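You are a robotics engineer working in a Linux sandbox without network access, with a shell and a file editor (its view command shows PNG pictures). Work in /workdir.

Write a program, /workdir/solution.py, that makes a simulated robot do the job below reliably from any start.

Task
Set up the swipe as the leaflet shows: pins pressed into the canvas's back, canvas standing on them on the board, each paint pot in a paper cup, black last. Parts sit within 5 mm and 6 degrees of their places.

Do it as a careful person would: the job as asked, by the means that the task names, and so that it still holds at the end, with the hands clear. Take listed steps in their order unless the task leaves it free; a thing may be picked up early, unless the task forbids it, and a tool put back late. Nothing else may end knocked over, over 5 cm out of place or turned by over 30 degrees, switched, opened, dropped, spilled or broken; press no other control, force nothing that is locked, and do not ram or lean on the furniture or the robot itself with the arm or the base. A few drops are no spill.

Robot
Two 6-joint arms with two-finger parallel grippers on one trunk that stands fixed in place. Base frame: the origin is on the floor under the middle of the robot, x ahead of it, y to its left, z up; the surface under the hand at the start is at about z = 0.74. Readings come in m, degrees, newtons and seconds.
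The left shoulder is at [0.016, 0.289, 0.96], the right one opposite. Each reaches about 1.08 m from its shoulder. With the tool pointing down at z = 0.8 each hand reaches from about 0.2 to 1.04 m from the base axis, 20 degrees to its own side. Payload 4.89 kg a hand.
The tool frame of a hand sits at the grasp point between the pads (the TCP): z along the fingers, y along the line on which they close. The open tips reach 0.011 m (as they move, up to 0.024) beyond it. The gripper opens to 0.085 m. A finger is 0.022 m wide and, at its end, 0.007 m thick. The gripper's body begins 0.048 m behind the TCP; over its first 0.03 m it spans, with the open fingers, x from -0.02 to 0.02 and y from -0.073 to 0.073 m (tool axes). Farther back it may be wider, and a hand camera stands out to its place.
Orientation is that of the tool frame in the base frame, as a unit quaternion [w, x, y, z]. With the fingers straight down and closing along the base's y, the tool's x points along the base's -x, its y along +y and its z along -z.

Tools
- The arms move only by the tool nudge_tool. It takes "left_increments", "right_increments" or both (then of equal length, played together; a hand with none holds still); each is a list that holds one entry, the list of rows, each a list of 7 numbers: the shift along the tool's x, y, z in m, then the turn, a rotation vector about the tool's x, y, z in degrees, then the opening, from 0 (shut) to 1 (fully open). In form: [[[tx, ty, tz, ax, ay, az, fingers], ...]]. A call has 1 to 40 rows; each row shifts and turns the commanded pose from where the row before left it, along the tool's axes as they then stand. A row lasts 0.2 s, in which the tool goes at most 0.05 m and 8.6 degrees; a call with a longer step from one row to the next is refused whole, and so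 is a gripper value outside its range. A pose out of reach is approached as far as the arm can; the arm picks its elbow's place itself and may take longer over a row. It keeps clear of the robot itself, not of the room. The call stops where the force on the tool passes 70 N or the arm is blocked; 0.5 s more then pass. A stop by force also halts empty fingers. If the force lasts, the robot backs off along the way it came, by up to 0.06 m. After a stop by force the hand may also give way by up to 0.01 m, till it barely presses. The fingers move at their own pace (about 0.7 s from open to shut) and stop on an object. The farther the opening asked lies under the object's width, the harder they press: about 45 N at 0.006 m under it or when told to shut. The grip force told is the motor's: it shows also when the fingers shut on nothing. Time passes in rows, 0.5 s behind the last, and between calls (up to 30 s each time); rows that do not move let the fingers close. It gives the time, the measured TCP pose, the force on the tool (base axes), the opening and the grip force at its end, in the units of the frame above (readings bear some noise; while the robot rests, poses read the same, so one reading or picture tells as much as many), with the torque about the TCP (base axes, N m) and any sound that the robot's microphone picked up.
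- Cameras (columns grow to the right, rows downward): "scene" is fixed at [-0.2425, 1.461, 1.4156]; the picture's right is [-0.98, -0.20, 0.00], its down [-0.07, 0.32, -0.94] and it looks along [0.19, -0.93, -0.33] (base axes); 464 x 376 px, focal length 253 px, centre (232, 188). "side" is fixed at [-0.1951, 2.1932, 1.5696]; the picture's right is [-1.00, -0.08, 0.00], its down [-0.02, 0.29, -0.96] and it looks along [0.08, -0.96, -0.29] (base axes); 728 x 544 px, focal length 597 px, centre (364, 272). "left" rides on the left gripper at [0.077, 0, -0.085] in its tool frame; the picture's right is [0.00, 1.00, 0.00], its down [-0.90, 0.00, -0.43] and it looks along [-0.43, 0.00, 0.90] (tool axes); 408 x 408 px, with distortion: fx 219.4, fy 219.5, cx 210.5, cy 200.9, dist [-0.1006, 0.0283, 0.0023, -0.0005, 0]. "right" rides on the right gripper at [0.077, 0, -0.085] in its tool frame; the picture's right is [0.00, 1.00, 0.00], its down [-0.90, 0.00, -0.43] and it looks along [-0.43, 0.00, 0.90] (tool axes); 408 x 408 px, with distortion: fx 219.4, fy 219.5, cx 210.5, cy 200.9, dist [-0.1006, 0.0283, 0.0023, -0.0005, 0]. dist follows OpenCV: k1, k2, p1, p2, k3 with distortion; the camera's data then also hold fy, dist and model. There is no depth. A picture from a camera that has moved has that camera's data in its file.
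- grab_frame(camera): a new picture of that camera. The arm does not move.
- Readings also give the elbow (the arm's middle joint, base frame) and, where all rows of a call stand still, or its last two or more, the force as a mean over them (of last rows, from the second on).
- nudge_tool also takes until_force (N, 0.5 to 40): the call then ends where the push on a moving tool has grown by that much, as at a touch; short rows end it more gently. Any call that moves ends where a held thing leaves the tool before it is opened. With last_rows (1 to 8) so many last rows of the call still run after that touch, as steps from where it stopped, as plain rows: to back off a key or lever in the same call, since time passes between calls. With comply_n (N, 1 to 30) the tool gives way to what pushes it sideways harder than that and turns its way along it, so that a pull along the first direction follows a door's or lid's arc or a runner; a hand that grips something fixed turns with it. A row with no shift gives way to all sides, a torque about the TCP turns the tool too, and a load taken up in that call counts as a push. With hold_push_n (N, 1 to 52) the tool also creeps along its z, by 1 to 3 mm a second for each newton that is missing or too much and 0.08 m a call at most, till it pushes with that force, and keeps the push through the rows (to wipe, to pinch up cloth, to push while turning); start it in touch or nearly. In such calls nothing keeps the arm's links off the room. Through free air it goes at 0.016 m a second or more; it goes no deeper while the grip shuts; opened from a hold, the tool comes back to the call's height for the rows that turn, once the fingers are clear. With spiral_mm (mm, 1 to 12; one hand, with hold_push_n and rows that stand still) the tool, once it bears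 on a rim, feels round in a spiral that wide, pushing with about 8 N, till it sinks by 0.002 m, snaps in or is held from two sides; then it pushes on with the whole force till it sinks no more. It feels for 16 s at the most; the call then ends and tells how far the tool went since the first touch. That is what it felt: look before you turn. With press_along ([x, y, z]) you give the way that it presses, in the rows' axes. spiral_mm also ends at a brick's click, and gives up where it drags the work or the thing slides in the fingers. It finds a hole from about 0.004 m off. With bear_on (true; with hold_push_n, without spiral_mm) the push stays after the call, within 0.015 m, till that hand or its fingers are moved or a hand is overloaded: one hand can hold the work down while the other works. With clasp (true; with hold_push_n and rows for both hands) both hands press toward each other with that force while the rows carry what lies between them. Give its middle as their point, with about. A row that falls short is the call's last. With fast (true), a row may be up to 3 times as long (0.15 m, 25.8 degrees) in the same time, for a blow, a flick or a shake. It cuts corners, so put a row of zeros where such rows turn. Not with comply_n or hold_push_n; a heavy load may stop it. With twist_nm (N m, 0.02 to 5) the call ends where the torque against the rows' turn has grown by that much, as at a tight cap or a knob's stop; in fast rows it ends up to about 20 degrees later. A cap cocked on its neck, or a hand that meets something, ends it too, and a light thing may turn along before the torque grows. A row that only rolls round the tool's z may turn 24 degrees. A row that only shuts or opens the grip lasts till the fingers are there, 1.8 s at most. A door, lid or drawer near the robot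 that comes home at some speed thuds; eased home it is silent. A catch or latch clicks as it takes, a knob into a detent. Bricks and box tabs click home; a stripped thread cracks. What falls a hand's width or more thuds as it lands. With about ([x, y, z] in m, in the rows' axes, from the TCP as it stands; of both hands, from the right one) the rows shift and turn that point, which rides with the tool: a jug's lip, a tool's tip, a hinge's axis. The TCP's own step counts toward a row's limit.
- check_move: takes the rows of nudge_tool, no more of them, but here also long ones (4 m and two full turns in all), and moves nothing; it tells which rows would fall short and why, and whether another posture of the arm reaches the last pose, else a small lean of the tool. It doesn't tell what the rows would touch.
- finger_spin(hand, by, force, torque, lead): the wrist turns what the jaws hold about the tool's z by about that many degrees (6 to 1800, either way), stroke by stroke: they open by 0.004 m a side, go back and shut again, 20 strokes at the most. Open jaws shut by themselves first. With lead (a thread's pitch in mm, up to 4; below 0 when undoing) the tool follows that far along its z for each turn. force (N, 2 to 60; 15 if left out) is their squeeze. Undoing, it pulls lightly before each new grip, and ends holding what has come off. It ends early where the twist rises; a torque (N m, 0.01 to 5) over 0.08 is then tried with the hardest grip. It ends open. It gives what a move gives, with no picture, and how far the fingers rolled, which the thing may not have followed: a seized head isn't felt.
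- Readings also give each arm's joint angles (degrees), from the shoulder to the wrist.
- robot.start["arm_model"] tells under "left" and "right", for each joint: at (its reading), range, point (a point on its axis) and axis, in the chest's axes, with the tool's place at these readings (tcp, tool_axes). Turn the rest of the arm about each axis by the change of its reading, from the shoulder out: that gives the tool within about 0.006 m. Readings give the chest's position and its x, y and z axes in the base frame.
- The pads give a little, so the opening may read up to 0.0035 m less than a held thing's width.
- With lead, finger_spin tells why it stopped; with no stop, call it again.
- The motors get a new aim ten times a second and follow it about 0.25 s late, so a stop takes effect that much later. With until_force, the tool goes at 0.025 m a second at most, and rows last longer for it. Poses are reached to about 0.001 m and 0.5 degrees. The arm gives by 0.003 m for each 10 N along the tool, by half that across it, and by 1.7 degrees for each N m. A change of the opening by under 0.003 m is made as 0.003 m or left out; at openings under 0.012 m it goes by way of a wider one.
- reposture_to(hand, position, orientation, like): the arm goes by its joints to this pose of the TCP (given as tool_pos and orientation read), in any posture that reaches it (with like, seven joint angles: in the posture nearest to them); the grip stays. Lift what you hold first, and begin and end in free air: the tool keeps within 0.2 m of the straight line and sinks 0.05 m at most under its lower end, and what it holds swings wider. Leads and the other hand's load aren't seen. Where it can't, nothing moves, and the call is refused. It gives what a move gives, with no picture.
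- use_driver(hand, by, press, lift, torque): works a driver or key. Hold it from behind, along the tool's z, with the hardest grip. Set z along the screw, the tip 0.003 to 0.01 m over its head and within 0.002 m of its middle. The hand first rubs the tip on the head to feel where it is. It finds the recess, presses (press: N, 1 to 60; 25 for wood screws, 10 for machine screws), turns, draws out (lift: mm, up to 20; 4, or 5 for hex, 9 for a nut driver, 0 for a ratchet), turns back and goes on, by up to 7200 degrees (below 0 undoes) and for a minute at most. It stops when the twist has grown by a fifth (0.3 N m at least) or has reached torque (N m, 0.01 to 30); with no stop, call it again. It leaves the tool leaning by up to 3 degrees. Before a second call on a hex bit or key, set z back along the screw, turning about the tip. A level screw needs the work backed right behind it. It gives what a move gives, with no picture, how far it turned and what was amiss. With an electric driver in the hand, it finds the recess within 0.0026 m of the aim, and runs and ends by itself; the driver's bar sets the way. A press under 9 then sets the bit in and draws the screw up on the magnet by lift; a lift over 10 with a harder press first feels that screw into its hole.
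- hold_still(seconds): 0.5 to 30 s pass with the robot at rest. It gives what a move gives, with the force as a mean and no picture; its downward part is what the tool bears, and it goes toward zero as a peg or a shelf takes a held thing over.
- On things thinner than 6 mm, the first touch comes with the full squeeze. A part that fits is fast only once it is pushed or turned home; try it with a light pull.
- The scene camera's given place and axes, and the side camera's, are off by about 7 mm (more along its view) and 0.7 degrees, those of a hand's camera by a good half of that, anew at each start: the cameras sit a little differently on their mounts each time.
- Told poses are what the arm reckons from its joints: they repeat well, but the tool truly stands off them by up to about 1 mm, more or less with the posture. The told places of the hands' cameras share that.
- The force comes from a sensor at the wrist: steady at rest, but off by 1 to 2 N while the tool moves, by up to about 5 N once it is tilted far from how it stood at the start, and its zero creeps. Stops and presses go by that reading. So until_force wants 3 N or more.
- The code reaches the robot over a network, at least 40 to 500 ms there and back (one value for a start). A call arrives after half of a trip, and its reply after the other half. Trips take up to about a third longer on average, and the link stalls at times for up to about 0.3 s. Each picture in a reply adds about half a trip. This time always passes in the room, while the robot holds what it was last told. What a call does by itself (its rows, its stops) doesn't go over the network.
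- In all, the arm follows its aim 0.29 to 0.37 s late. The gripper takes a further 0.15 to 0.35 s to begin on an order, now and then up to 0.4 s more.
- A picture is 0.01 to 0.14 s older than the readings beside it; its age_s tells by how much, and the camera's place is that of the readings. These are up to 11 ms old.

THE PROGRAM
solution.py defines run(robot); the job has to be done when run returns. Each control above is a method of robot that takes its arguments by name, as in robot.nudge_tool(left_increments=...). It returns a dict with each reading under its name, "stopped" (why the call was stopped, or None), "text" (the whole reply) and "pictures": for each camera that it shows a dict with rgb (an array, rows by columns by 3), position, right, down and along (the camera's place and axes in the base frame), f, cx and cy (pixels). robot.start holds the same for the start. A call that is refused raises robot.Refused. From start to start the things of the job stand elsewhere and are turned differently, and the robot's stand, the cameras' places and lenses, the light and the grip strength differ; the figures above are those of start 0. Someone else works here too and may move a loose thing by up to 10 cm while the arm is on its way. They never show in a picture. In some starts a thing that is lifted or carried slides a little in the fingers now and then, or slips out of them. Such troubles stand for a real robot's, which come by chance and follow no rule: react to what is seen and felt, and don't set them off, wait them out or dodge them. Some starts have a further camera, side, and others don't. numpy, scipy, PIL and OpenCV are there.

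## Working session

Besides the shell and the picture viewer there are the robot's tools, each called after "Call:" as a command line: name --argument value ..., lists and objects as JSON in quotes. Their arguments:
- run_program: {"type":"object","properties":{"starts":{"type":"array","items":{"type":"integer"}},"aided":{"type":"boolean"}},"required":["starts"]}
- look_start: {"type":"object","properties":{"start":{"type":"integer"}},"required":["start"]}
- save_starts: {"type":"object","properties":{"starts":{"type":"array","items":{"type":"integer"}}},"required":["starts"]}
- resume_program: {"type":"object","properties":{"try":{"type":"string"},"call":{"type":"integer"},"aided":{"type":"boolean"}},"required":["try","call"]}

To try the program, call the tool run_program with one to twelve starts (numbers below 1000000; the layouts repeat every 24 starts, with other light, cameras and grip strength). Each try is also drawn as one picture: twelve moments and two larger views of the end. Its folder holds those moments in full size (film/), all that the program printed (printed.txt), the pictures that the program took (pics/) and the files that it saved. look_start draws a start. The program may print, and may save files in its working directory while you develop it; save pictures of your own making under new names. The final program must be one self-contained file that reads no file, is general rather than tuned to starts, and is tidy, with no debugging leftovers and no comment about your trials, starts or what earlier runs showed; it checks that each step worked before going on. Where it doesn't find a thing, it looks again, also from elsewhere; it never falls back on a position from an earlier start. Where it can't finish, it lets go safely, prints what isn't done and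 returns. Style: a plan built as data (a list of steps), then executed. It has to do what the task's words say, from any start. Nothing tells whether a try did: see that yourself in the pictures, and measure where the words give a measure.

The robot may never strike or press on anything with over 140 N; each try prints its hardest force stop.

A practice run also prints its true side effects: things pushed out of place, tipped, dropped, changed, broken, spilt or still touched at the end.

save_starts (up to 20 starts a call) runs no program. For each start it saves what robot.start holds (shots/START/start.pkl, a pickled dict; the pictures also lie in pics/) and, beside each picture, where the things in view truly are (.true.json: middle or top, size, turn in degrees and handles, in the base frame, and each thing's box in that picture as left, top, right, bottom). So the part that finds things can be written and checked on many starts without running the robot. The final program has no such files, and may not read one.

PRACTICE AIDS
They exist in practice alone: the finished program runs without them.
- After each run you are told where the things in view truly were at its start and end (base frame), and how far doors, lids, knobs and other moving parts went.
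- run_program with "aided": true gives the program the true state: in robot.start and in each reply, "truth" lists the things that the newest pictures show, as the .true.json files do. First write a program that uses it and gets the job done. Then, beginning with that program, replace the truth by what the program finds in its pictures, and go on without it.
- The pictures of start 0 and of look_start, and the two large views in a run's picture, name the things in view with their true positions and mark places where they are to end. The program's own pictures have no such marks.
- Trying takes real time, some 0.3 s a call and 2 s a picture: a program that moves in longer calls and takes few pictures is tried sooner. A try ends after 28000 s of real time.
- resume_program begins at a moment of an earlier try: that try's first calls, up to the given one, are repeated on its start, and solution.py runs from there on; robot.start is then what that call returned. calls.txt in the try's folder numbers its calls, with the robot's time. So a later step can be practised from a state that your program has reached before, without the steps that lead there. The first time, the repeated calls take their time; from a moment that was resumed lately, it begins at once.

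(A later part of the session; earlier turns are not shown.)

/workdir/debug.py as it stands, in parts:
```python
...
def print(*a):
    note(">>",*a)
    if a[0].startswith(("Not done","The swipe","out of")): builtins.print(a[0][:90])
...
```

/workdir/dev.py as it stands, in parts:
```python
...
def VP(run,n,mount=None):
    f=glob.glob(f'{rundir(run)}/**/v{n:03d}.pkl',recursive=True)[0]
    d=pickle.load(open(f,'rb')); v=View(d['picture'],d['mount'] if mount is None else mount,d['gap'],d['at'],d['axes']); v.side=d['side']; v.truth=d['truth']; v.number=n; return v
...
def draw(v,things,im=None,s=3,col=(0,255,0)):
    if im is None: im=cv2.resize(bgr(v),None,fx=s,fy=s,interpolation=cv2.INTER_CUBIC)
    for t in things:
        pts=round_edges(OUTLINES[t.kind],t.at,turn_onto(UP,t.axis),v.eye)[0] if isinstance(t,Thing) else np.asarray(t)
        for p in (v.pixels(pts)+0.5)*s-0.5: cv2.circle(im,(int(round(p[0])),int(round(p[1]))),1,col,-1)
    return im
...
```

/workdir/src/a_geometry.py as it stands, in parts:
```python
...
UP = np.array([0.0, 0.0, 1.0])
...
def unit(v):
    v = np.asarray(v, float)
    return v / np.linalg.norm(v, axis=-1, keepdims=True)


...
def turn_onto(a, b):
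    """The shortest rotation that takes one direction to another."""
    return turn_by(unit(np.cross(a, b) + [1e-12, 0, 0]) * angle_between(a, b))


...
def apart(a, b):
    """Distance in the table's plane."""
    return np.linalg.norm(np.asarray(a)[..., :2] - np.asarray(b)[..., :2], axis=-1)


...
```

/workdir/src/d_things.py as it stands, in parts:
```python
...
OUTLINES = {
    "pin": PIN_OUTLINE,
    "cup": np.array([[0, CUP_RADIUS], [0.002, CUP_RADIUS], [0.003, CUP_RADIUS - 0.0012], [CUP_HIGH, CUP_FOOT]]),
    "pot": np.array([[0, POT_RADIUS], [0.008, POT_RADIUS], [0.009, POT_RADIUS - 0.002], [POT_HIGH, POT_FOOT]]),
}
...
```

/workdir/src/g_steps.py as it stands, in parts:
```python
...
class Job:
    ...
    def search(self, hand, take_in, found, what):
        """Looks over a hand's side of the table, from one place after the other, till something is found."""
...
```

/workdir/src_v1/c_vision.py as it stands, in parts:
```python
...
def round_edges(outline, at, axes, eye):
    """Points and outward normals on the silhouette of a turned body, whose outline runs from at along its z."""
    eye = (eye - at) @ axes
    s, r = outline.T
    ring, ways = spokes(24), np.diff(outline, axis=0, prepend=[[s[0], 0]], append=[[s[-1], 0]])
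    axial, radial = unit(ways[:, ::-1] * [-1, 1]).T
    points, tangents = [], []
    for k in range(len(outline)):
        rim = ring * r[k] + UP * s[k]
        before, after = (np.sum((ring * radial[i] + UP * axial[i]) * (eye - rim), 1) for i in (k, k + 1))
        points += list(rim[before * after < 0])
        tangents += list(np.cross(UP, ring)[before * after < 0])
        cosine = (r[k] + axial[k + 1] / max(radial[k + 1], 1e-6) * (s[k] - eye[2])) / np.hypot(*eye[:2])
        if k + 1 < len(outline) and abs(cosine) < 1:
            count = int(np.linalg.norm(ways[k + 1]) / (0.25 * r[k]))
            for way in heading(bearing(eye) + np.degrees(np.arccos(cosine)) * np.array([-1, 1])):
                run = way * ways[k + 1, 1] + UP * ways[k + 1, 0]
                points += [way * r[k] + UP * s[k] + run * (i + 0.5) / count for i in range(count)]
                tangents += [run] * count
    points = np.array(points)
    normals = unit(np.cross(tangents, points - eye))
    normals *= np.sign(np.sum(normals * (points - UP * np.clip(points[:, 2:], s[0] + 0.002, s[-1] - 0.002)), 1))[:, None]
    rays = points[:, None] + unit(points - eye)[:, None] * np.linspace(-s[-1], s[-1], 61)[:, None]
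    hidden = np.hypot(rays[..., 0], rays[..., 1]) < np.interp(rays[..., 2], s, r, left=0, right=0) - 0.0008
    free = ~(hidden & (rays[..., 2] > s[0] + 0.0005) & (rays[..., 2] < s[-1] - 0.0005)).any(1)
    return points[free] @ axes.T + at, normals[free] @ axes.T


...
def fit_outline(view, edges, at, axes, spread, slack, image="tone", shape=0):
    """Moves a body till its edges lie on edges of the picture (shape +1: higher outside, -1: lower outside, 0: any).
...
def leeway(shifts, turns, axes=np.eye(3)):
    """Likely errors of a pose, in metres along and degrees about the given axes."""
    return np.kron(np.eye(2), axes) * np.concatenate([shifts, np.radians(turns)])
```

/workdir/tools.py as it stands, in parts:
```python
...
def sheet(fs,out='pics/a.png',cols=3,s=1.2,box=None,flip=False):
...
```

```bash
cd /workdir; grep -h "PROBE\|tool z" runs/018_start0/log.txt; grep -h -B1 "SPIRAL" runs/018_start1/log.txt | cut -c1-420; grep -h "GUIDE\|>>" runs/018_start3/log.txt | head -40; grep -h "GAP\|UP\|heard" runs/018_start7/log.txt | cut -c1-120 | awk '{printf "%s | ", $0} /UP/{c++; if(c%2==0) print ""}' | sed -E 's/GAP \[[^]]*\]//g'
```

```text
tool z [ 0.6903  0.1487 -0.7081]
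PROBE (0, 0) [ 0.1 -0.4  3.4] [-0.2 -0.4 -3.1] [0.8 0.2 2.5]
PROBE (-1, 0) [-0.8  0.6  3.7] [-0.9  0.5 -3.1] [-0.6  0.   2.7]
PROBE (-2, 0) [-2.   0.4  2.9] [-1.9  0.2 -3.5] [-0.1 -0.4  3.5]
PROBE (-3, 0) [-2.9 -0.3  3.3] [-2.8 -0.  -3. ] [-0.6 -0.7  3.2]
PROBE (-4, 0) [-4.4  0.8  3.4] [-4.3  0.5 -3.4] [-0.6 -1.3  3.5]
PROBE (-5, 0) [-5.1  0.5  2.7] [-5.1  0.4 -3.3] [-0.5  0.4  2.6]
PROBE (1, 0) [ 0.8 -0.8  4. ] [ 0.2 -0.5 -0.4] [-1.1  1.2  6.6]
PROBE (2, 0) [ 2.8 -0.   3.7] [ 2.6 -0.2 -0.3] [-0.4  0.3  6.4]
PROBE (3, 0) [2.2 0.5 4. ] [ 2.   0.3 -0.4] [-1.1 -0.1  7. ]
PROBE (4, 0) [ 4.4 -0.3  2.7] [ 4.2 -0.4 -0.2] [-1.6  0.2  6.4]
PROBE (5, 0) [ 5.  -0.3  3.2] [ 5.  -0.3 -0.2] [-0.5  1.2  7. ]
PROBE (0, -1) [ 0.5 -1.5  2.7] [-0.  -1.4 -0.4] [-1.1  0.4  8.8]
PROBE (0, -2) [ 0.1 -1.7  2.9] [-0.1 -1.4 -0.2] [-0.7  0.9  6.7]
PROBE (0, -3) [ 0.3 -3.1  3. ] [-0.1 -3.2 -0.5] [-0.1  1.3  8.5]
PROBE (0, -4) [ 0.4 -4.1  3.8] [ 0.2 -4.3 -0.4] [-0.8  0.6  7.9]
PROBE (0, 1) [-0.2  1.5  2.8] [-0.2  1.  -0.2] [-1.3  0.3  7.2]
PROBE (0, 2) [-0.3  1.2  3.5] [-0.4  1.  -0.5] [-1.8  0.3  6.5]
PROBE (0, 3) [0.1 3.3 2.6] [-0.2  3.2 -0.5] [-0.9  0.1  7.6]
PROBE (0, 4) [-0.3  4.1  2.5] [-0.2  4.2 -0.3] [-2.3  0.5  8.1]
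  . #29 87.8 l [1.0359 0.246  0.7907] e[  1.5  -0.8 -23.6] F[-1.8 -1.4  5.3] g0.0196 26.5 stopped in row 3 (left hand): it sank and bears ag the left tool went since the first touch: [0.0009, -0.0008, -0.0198] heard: snap
SPIRAL [-0.3473  1.9696  0.    ] [  0.7676   0.6878 -21.3   ] stopped in row 3 (left hand): it sank and bears again, or is held from two sides; the commanded pose is now the measured one 09, 1.383] / left joints allow a turn about the tool's z of: [180.0, -160.0] / the left tool went since the first touch: [0.0009, -0.0008, -0.0198] / chest position: [0.0001, -0.0001, 0.9601] / chest axes: [[1.0, 0.0, 0.0001], [0.0, 
--
  . #47 141.8 l [1.0346 0.3294 0.7937] e[  1.6   0.2 -20.8] F[-1.1 -1.2  6.6] g0.0196 30.6 stopped in row 3 (left hand): it sank and bears ag the left tool went since the first touch: [0.0011, 0.0002, -0.014] heard: snap
SPIRAL [-1.8794 -0.684   0.    ] [ -0.4804  -0.2373 -18.2   ] stopped in row 3 (left hand): it sank and bears again, or is held from two sides; the commanded pose is now the measured one 
--
  . #79 237.9 r [0.7687 0.2252 0.794 ] e[ -1.5   3.4 -21.5] F[-3.6 -0.4  5.5] g0.0196 30.9 stopped in row 3 (right hand): it sank and bears a the right tool went since the first touch: [-0.0011, 0.0034, -0.0197] heard: snap
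SPIRAL [ 1.     -1.7321  0.    ] [  0.0104   1.6737 -19.8   ] stopped in row 3 (right hand): it sank and bears again, or is held from two sides; the commanded pose is now the measured one 
--
  . #110 329.3 l [0.7578 0.3097 0.7977] e[ -0.6  -2.4 -17.3] F[ 0.4 -1.5  2.7] g0.0196 31.1 stopped in row 3 (left hand): it sank and bears ag the left tool went since the first touch: [-0.0009, -0.0026, -0.0148] heard: snap
SPIRAL [1.5321 1.2856 0.    ] [  0.3192  -0.948  -14.9   ] stopped in row 3 (left hand): it sank and bears again, or is held from two sides; the commanded pose is now the measured one 
GUIDE [-0.3473  1.9696  0.    ] [-0.1  1.1 -3. ] [ 0.3 -0.6  3. ]
GUIDE [-1.8794 -0.684   0.    ] [-1.7 -0.6 -3. ] [-0.6 -0.2  3.4]
GUIDE [ 1.     -1.7321  0.    ] [ 0.9 -2.4 -0.7] [-1.5  0.5 10.3]
GUIDE [ 1.     -1.7321  0.    ] [ 0.4 -2.2 -3.5] [ 0.4 -0.9  3.6]
GUIDE [1.5321 1.2856 0.    ] [ 1.5  1.1 -0.9] [-1.5  0.2  9.6]
GUIDE [1.5321 1.2856 0.    ] [ 0.6  0.6 -1.4] [-0.5 -0.9  7.2]
GUIDE [1.5321 1.2856 0.    ] [ 0.8  0.5 -3.7] [ 0.  -0.5  3.5]
>> The swipe is set up.
 0.052 0.0523 0.7 |  0.048 0.0475 2.2 |  0.044 0.0451 4.8 | UP 0.0449 4.1 | UP 0.0449 4.4 | 
 0.052 0.0523 0.4 |  0.048 0.0475 2.8 |  0.044 0.0451 4.4 |   . #42 92.5 r [ 0.7616 -0.3766  0.7949] e[-0.9 -0.1  0.1] F[-0.1 -0.6  0.5] g0.0403 1.3  heard: crack |  0.04 0.0413 2.8 | UP 0.0413 2.9 | UP 0.0413 3.0 | 
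 0.052 0.0521 0.8 |  0.048 0.048 2.2 |  0.044 0.0451 3.9 |   . #62 129.5 r [ 0.6606 -0.4853  0.7959] e[-0.3  0.8  1.1] F[0.  0.  3.4] g0.0367 21.3  heard: crack |  0.04 0.0408 1.9 |  0.034 0.036 6.4 | UP 0.036 6.4 | UP 0.036 6.4 | 
 0.052 0.0523 0.0 |  0.048 0.0487 0.8 |   . #82 167.3 r [ 0.7527 -0.4664  0.7951] e[ 0.2 -0.1  0.2] F[ 0.1  0.1 -0.3] g0.0449 4.1 stopped in row 1 (right hand): |  0.044 0.0444 1.6 |  0.04 0.0408 4.5 |  0.034 0.0365 8.5 |  0.027 0.03 12.6 |  0.02 0.0235 14.8 | UP 0.0235 14.1 | UP 0.0235 13.7 | 
 0.052 0.0523 0.6 |  0.048 0.0475 3.1 |  0.044 0.0451 4.1 |   . #110 214.3 r [ 0.6745 -0.6111  0.7952] e[-0.2  0.4  0.4] F[-0.1 -0.1 -0.6] g0.0432 0.5  heard: crack |  0.04 0.0408 1.8 |  0.034 0.0348 1.7 |  0.027 0.0295 9.0 |  0.02 0.024 14.1 |  0.0 0.0192 30.8 | UP 0.0192 30.9 | UP 0.0192 30.7 | 
```

```bash
cd /workdir && grep "#82" runs/018_start7/log.txt | cut -c100-; python3 - <<'E'
p='src/c_vision.py'; s=open(p).read()
s=s.replace('''    """Points and outward normals on the silhouette of a turned body, whose outline runs from at along its z."""
    eye = (eye - at) @ axes
''','''    """Points and outward normals on the silhouette of a turned body, whose outline runs from at along its z; axes may squash it."""
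    eye = np.linalg.solve(axes, eye - at)
''')
s=s.replace("return points[free] @ axes.T + at, normals[free] @ axes.T","return points[free] @ axes.T + at, unit(normals[free] @ np.linalg.inv(axes))")
open(p,'w').write(s)
E
cat > t9.py <<'E'
from dev import *
import re
ims=[]
for run in ('017_start7','017_start6','017_start8','017_start9','017_start3'):
    L=open(f'runs/{run}/log.txt').read().split('\n'); k=0
    for i,l in enumerate(L):
        if l.startswith('   in hand') and ' g0.04' in L[i-2] and k<3:
            n=int(re.search(r'v(\d+)',L[i-1]).group(1)); v=VP(run,n)
            c=min([t for t in v.truth if 'cup' in t['name']],key=lambda t:apart(np.array(t['centre']),v.tool_at))
            if c['tilt']>1: continue
            k+=1
            at=np.array(c['centre'])+UP*0.0275; best=[]
            for sx in (1,1.04,1.08):
              for sy in (0.87,0.9,0.93,0.96):
                S=v.tool_axes@np.diag([1,sy,1])@v.tool_axes.T; h=unit(v.tool_axes[:,0]*[1,1,0]); S=S+(sx-1)*np.outer(h,h)
                a,ax,sh=fit_outline(v,lambda a,ax,e:round_edges(OUTLINES['cup'],a,S@ax,e),at,turn_onto(UP,-UP),leeway([0.002]*3,[0.3]*3),0.004)
                best.append((round(sh,2),sx,sy,a,S))
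            best.sort(key=lambda b:-b[0]); print(run,n,v.gap,round(v.gap/0.054,3),[b[:3] for b in best[:4]],(best[0][3]-at)*1000)
            pts=round_edges(OUTLINES['cup'],best[0][3],best[0][4]@turn_onto(UP,-UP),v.eye)[0]
            ims.append(draw(v,[pts],s=2)[280:620,280:580])
sheet(ims[:8],cols=4,s=1)
E
python3 t9.py 2>&1 | sed 's/np.float64//g'
```

```text
n row 1 (right hand): the held thing left heard: crack
017_start7 14 0.0487 0.902 [(0.96, 1, 0.87), (0.9, 1, 0.9), (0.9, 1.04, 0.9), (0.86, 1.08, 0.87)] [ 0.5646 -0.7318 -0.6877]
017_start6 14 0.049 0.907 [(0.97, 1, 0.9), (0.93, 1.04, 0.9), (0.93, 1.08, 0.9), (0.81, 1, 0.87)] [ 2.1369  0.8486 -3.2909]
017_start6 18 0.0493 0.913 [(1.0, 1, 0.9), (0.97, 1.08, 0.93), (0.9, 1.04, 0.93), (0.9, 1.08, 0.87)] [ 1.0273  2.007  -2.8591]
017_start6 28 0.049 0.907 [(0.74, 1, 0.87), (0.73, 1.04, 0.96), (0.68, 1.04, 0.9), (0.68, 1.04, 0.93)] [-0.2026  0.5217  0.7466]
017_start8 16 0.0488 0.904 [(0.93, 1.04, 0.9), (0.89, 1, 0.87), (0.86, 1, 0.9), (0.86, 1.08, 0.87)] [ 1.5172 -1.3045 -1.4551]
017_start9 14 0.0492 0.911 [(0.89, 1, 0.9), (0.86, 1, 0.93), (0.79, 1.04, 0.93), (0.73, 1.04, 0.87)] [ 0.5692 -3.2223 -2.1613]
017_start3 56 0.0488 0.904 [(1.0, 1.04, 0.93), (0.97, 1, 0.9), (0.96, 1, 0.93), (0.96, 1.04, 0.9)] [ 2.131  -1.8371 -5.1024]
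```

View /workdir/pics/a.png

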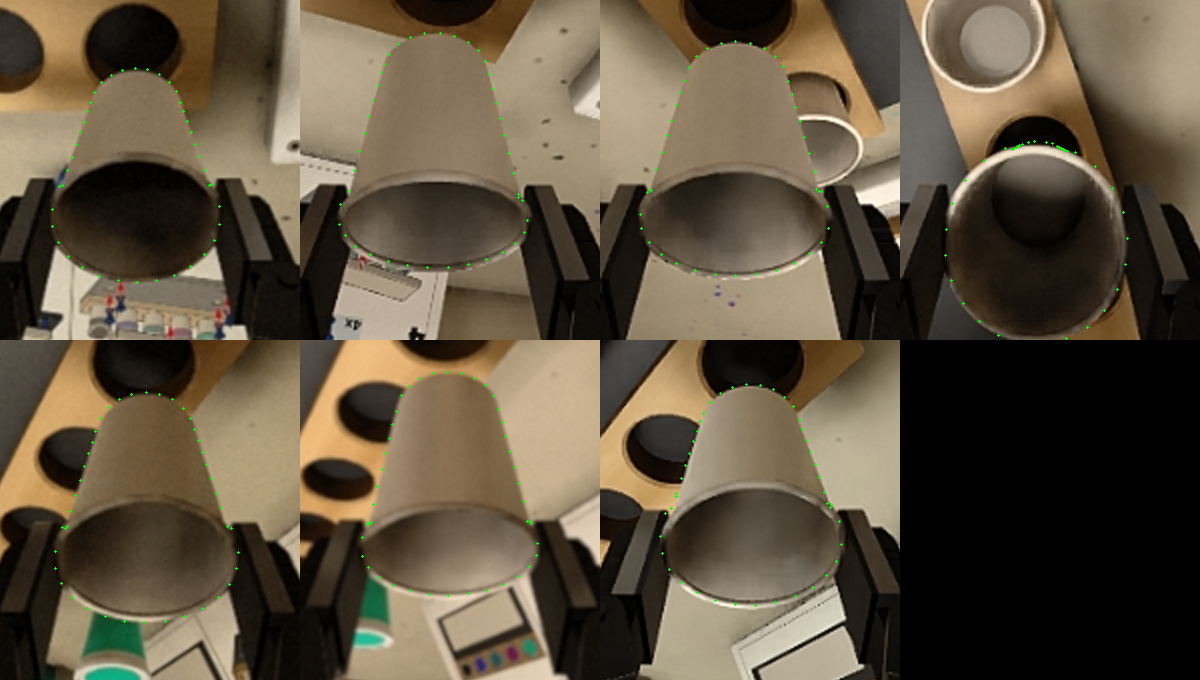

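```bash
cd /workdir; wc -l src/*.py debug.py dev.py; cat build.sh resume.sh; cat src/a_geometry.py src/b_arms.py
```

```text
  135 src/a_geometry.py
  185 src/b_arms.py
  292 src/c_vision.py
  189 src/d_things.py
  150 src/e_scene.py
  137 src/f_planner.py
  589 src/g_steps.py
   43 src/h_plan.py
   59 debug.py
   32 dev.py
 1811 total
cd /workdir; cat src/*.py debug.py ${1:-/dev/null} > solution.py; python -c "import ast;ast.parse(open('solution.py').read())"
# usage: sh resume.sh runs/NNN_startK CALL [extra]
cd /workdir; f=$(printf "%s/s%03d.pkl" $1 $2); (echo "RESUME='$(base64 -w0 $f)'"; cat ${3:-/dev/null}) > /tmp/res.py; sh build.sh /tmp/res.py
"""Sets up a paint swipe: pins into the canvas, canvas onto the board, cups into the rack, pots into the cups."""
import copy
import itertools
from collections import Counter
from dataclasses import dataclass
from functools import partial

import cv2
import numpy as np
from scipy.ndimage import gaussian_filter1d
from scipy.optimize import least_squares
from scipy.spatial.transform import Rotation

# ---------------------------------------------------------------- the kit (metres; heights are in the base frame)

TABLE = 0.74

CANVAS_HALF, CANVAS_THICK, CANVAS_BAR = np.array([0.1525, 0.051]), 0.022, 0.03
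CANVAS_BOX, CANVAS_BACK = np.append(CANVAS_HALF, CANVAS_THICK / 2), TABLE + CANVAS_THICK
CORNERS = np.array([[-1, -1], [-1, 1], [1, -1], [1, 1]])
HOLES = CORNERS * [0.1385, 0.037]

# The board's frame lies amid its four spots; x runs along it and y points to the rack.
WELLS = np.array([[0.068 * k, 0.114] for k in range(-2, 3)])
SPOT_RADIUS, WELL_RADIUS = 0.012, 0.0237
SPOT_FLOOR, BOARD_TOP, WELL_EDGE, RACK_TOP, WELL_FLOOR = TABLE + np.array([0.0135, 0.016, 0.032, 0.034, 0.012])
LEAFLET_ORDER = ("green", "magenta", "teal", "violet", "black")

BLOCK_BOX, BLOCK_TOP = np.array([0.09, 0.024, 0.0105]), TABLE + 0.021

# A pin's outline as distances from its head's top and radii; its needle goes on to the full length.
PIN_OUTLINE = np.array([[0, 9.2], [0.8, 9.8], [4, 9.8], [6.7, 6.3], [22.7, 7], [29.2, 12.6], [30.7, 12.6]]) / 1000
PIN_BODY, PIN_LENGTH, PIN_LYING, PIN_SLOPE = 0.031, 0.044, 0.0115, 5.0
CANVAS_FACE = SPOT_FLOOR + PIN_BODY + CANVAS_THICK

CUP_HIGH, CUP_RADIUS, CUP_RIM, CUP_FOOT = 0.055, 0.027, 0.0255, 0.02
POT_HIGH, POT_RADIUS, LID_DISC, POT_FOOT = 0.076, 0.029, 0.0203, 0.0165

# The heights of the things' tops in their places, and how far they must be lifted to pass over the others.
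SEATED = {"pin": CANVAS_BACK + PIN_BODY, "cup": WELL_FLOOR + CUP_HIGH, "pot": WELL_FLOOR + 0.005 + POT_HIGH}
RISES = {"pin": 0.05, "cup": 0.08, "pot": 0.08}

UP = np.array([0.0, 0.0, 1.0])
FINGERS_DOWN = np.diag([-1.0, 1.0, -1.0])


class Trouble(Exception):
    """Something didn't work out; the step is to be tried again."""


# ---------------------------------------------------------------- geometry

def unit(v):
    v = np.asarray(v, float)
    return v / np.linalg.norm(v, axis=-1, keepdims=True)


def rot(axis, deg):
    """Rotation matrices about the axis "x", "y" or "z"."""
    i = "xyz".index(axis)
    j, k = (i + 1) % 3, (i + 2) % 3
    angle = np.radians(deg)
    matrix = np.zeros(np.shape(angle) + (3, 3))
    matrix[..., i, i] = 1
    matrix[..., j, j] = matrix[..., k, k] = np.cos(angle)
    matrix[..., k, j], matrix[..., j, k] = np.sin(angle), -np.sin(angle)
    return matrix


def turn_of(matrix):
    """Rotation vector of a matrix, in degrees."""
    return np.degrees(Rotation.from_matrix(matrix).as_rotvec())


def turn_by(vector):
    return Rotation.from_rotvec(np.radians(vector)).as_matrix()


def turn_onto(a, b):
    """The shortest rotation that takes one direction to another."""
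    return turn_by(unit(np.cross(a, b) + [1e-12, 0, 0]) * angle_between(a, b))


def angle_between(a, b):
    return float(np.degrees(np.arctan2(np.linalg.norm(np.cross(a, b)), np.dot(a, b))))


def heading(deg, rise=0.0):
    return (rot("z", deg) @ rot("y", -rise))[..., 0]


def bearing(v):
    return float(np.degrees(np.arctan2(v[1], v[0])))


def wrap(deg, period=360):
    return (deg + period / 2) % period - period / 2


def at_height(xy, z):
    xy = np.asarray(xy, float)[..., :2]
    return np.concatenate([xy, np.full(xy.shape[:-1] + (1,), z)], -1)


def apart(a, b):
    """Distance in the table's plane."""
    return np.linalg.norm(np.asarray(a)[..., :2] - np.asarray(b)[..., :2], axis=-1)


def placed(frame, local):
    """Points of a flat frame (x, y, yaw) in the base frame."""
    return np.asarray(local, float) @ rot("z", frame[2])[:2, :2].T + frame[:2]


def fit_frame(local, seen):
    """The flat frame that takes the local points nearest to the seen ones."""
    local, seen = np.asarray(local, float), np.asarray(seen, float)[:, :2]
    a, b = local - local.mean(0), seen - seen.mean(0)
    yaw = bearing([np.sum(a * b), np.sum(a[:, 0] * b[:, 1] - a[:, 1] * b[:, 0])])
    return np.array([*(seen.mean(0) - rot("z", yaw)[:2, :2] @ local.mean(0)), yaw])


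def facing(yaw, lean=0.0):
    """Tool pointing down, leaned toward the bearing yaw; the camera rides on the side away from that bearing."""
    return rot("z", yaw) @ rot("y", -np.asarray(lean, float)) @ FINGERS_DOWN


def spokes(count):
    return heading(np.arange(count) * 360 / count)


def lattice(*axes):
    """All combinations of the given values, as rows."""
    return np.array(list(itertools.product(*axes)), float)


# ---------------------------------------------------------------- arms

SHOULDER = np.array([0.06, 0.42, 0.96])
MIRROR = {"left": np.array([1.0, 1.0, 1.0]), "right": np.array([1.0, -1.0, 1.0])}
UPPER_ARM, FOREARM, WRIST_SIDE, WRIST_OUT, TOOL_LENGTH = 0.425, 0.392, 0.134, 0.1, 0.242
JOINT_RANGE = np.array([[-100, 100], [-40, 105], [10, 155], [0, 268], [25, 155], [-171, 171]])
FULL_GAP = 0.085
OVERHEAD = TABLE + 0.115
CAMERA_AT = np.array([0.0768, 0.0, -0.085])


def joints_for(side, at, axes):
    """Joint angles for tool poses, with the elbow up; not a number where a pose is out of reach."""
    flip = MIRROR[side]
    axes = axes * flip * flip[:, None]
    wrist = at * flip - TOOL_LENGTH * axes[..., 2] - SHOULDER
    radius = np.hypot(wrist[..., 0], wrist[..., 1])
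    with np.errstate(invalid="ignore"):
        pan = np.arctan2(wrist[..., 1], wrist[..., 0]) + np.arcsin(WRIST_SIDE / radius)
        local = rot("z", -np.degrees(pan)) @ axes @ FINGERS_DOWN
        pitch = np.arctan2(local[..., 0, 2], local[..., 2, 2])
        out = np.sqrt(radius ** 2 - WRIST_SIDE ** 2) - WRIST_OUT * np.cos(pitch)
        up = wrist[..., 2] + WRIST_OUT * np.sin(pitch)
        elbow = np.arccos((out ** 2 + up ** 2 - UPPER_ARM ** 2 - FOREARM ** 2) / (2 * UPPER_ARM * FOREARM))
    lift = np.arctan2(out, up) - np.arctan2(FOREARM * np.sin(elbow), UPPER_ARM + FOREARM * np.cos(elbow))
    swing = np.arccos(np.clip(local[..., 1, 2], -1, 1))
    roll = np.arctan2(local[..., 1, 0], local[..., 1, 1])
    return np.degrees(np.stack([-pan, lift, elbow, lift + elbow - pitch, swing, roll], -1))


def axes_for(side, joints):
    """The tool's axes at these joint angles."""
    pan, lift, elbow, bend, swing, roll = np.moveaxis(joints, -1, 0)
    axes = rot("z", -pan) @ rot("y", lift + elbow - bend) @ rot("x", swing - 90) @ rot("z", roll) @ FINGERS_DOWN
    return axes * MIRROR[side] * MIRROR[side][:, None]


def ease(side, at, axes):
    """Degrees that the joint nearest to its limit has left at tool poses; negative where the arm can't take them."""
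    joints = joints_for(side, at, axes)
    room = np.minimum(joints - JOINT_RANGE[:, 0], JOINT_RANGE[:, 1] - joints).min(-1)
    folded = 275 - joints[..., 3] - np.maximum(np.abs(joints[..., 4] - 90) - 25, 0)
    return np.nan_to_num(np.minimum(room, folded), nan=-99.0)


def tip_reach(gap):
    """How far the fingertips stand beyond the TCP."""
    return np.sqrt(0.0575 ** 2 - (gap / 2 - 0.0055) ** 2) - 0.0336


def hand_points(gap):
    """Points on the skin of the fingers, the gripper and the camera, in the tool's frame."""
    inner, tip = gap / 2, tip_reach(gap)
    finger = [lattice([-0.011, -0.0055, 0, 0.0055, 0.011], [inner, inner + 0.008], tip - np.array([0, 0.008, 0.016])),
              lattice([-0.0135, 0, 0.0135], [inner + 0.013], [tip - 0.022]),
              lattice([-0.0135, 0, 0.0135], [inner + 0.022], [tip - 0.034]),
              lattice([-0.02, 0, 0.02], [inner + 0.013, inner + 0.031], [tip - 0.047]),
              lattice([-0.02, 0.02], [0.03, 0.05, 0.07], [-0.06, -0.085])]
    body = [at_height(0.045 * spokes(12), z) for z in (-0.068, -0.11, -0.15)]
    wrist = [at_height(0.06 * spokes(12), z) for z in (-0.19, -0.24, -0.29)]
    camera = CAMERA_AT + lattice(*[[-0.02, 0, 0.02]] * 3)
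    return np.vstack([*finger, np.vstack(finger) * [1, -1, 1], *body, *wrist, camera])


class Hand:
    """One arm, with the pose that it was last told, what it carries and what is known of its camera's mount."""

    def __init__(self, robot, side):
        self.robot, self.side, self.reply = robot, side, robot.start
        self.at, self.axes = self.measured()
        self.opening = min(self.gap, FULL_GAP)
        self.load = np.zeros((0, 3))
        self.mount = np.zeros(6)

    def measured(self):
        w, x, y, z = self.reply[self.side + "_orientation"]
        return np.array(self.reply[self.side + "_tool_pos"], float), Rotation.from_quat([x, y, z, w]).as_matrix()

    @property
    def gap(self):
        return float(self.reply[self.side + "_finger_gap"])

    @property
    def squeeze(self):
        return float(self.reply[self.side + "_gripper_force"])

    @property
    def force(self):
        return np.array(self.reply[self.side + "_contact_force"], float)

    def play(self, poses, pace=0.04, still=2, **options):
        """Goes straight from pose to pose (None pauses); tells why the move was stopped, if it was."""
        rest = [0.0] * 6 + [float(np.clip(self.opening / FULL_GAP, 0, 1))]
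        rows, at, axes = [], self.at, self.axes
        for pose in poses:
            if pose is None:
                rows.append((rest, at, axes))
                continue
            shift, turn = pose[0] - at, turn_of(axes.T @ pose[1])
            count = int(max(np.linalg.norm(shift) / pace, np.linalg.norm(turn) / 8)) + 1
            for _ in range(count):
                row = [*map(float, axes.T @ shift / count), *map(float, turn / count), rest[6]]
                at, axes = at + shift / count, axes @ turn_by(turn / count)
                rows.append((row, at, axes))
        rows += [(rest, at, axes)] * still
        for first in range(0, len(rows), 40):
            part = rows[first:first + 40]
            self.reply = self.robot.nudge_tool(**{self.side + "_increments": [[row for row, _, _ in part]]}, **options)
            self.at, self.axes = part[-1][1:]
            trace(self)
            if self.reply["stopped"] or np.linalg.norm(self.measured()[0] - self.at) > 0.02:
                self.at, self.axes = self.measured()
                return self.reply["stopped"] or "fell short"
        return None

    def go(self, at, axes=None, pace=0.04):
        self.follow([(np.asarray(at, float), self.axes if axes is None else axes)], pace)

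    def follow(self, poses, pace=0.04):
        stopped = self.play(poses, pace)
        if stopped:
            raise Trouble(f"the {self.side} arm didn't get through: {stopped}")

    def shift(self, by, pace=0.04):
        self.go(self.at + by, pace=pace)

    def arrive(self, at, axes, within=0.0006):
        """Goes to a near pose, making up for how far the arm stands off what it is told."""
        for _ in range(3):
            now, turned = self.measured()
            if np.linalg.norm(at - now) < within and np.linalg.norm(turn_of(axes @ turned.T)) < 0.6:
                break
            self.go(self.at + at - now, axes @ turned.T @ self.axes, 0.01)

    def feel(self, by, force, pace=0.005):
        """Goes on till the push has grown by a force; tells whether it met something."""
        return self.play([(self.at + by, self.axes)], pace, until_force=force) is not None

    def fingers(self, gap):
        self.opening = gap
        self.play([], still=1)

    def travel(self, at, axes, floor, upright=False):
        """Goes up till hand and load are above the floor's height, across, and down to a pose."""
        start, goal = joints_for(self.side, self.at, self.axes), joints_for(self.side, at, axes)
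        if np.isnan(goal).any():
            raise Trouble(f"the {self.side} arm can't reach {np.round(at, 3)}")
        if np.isnan(start).any():
            start = np.delete(self.reply[self.side + "_joint angles"], 2)
        count = int(max(np.abs(goal - start).max() / 6, np.linalg.norm(at - self.at) / 0.035)) + 1
        shares = np.linspace(0, 1, count + 1)
        turns = axes_for(self.side, start + shares[:, None] * (goal - start))
        places = self.at + shares[:, None] * (at - self.at)
        if upright:
            spins = turns @ self.axes.T
            yaws = np.degrees(np.arctan2(spins[:, 1, 0] - spins[:, 0, 1], spins[:, 0, 0] + spins[:, 1, 1]))
            level = rot("z", yaws) @ self.axes
            if (ease(self.side, places, level) > 0).all():
                turns = level
        lowest = (turns[:, 2] @ np.vstack([hand_points(self.opening), self.load]).T).min(1)
        places[:, 2] = np.maximum(places[:, 2], floor - lowest)
        for _ in range(15):
            short = np.nan_to_num(joints_for(self.side, places, turns)[:, 2]) < JOINT_RANGE[2, 0]
            places[short, :2] += 0.004 * unit((SHOULDER * MIRROR[self.side] - places[short])[:, :2])
        poses = list(zip(places, turns))
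        rise = [None] * 2 * int(places[0, 2] > self.at[2] + 0.005)
        sink = [None] * 2 * int(places[-1, 2] > at[2] + 0.005)
        self.follow(poses[:1] + rise + poses[1:] + sink + [(at, axes)])

    def look(self):
        picture = self.robot.grab_frame(camera=self.side)["pictures"][self.side]
        return View(picture, self.mount, self.gap, *self.measured())

    def peer(self, target, distance, yaw=0.0, lean=0.0):
        """Takes a picture of a point from about the given side, leaning the hand outward as far as its reach needs."""
        outward = rot("z", bearing(target - SHOULDER * MIRROR[self.side]))
        axes = outward @ rot("y", -np.arange(0.0, 60, 4)) @ outward.T @ facing(yaw, lean)
        places = target - axes @ (CAMERA_AT + distance * heading(180, 80))
        fits = np.flatnonzero(ease(self.side, places, axes) > 10)
        if not len(fits):
            raise Trouble(f"the {self.side} camera can't be brought to {np.round(target, 2)}")
        self.travel(places[fits[0]], axes[fits[0]], OVERHEAD)
        return self.look()
```

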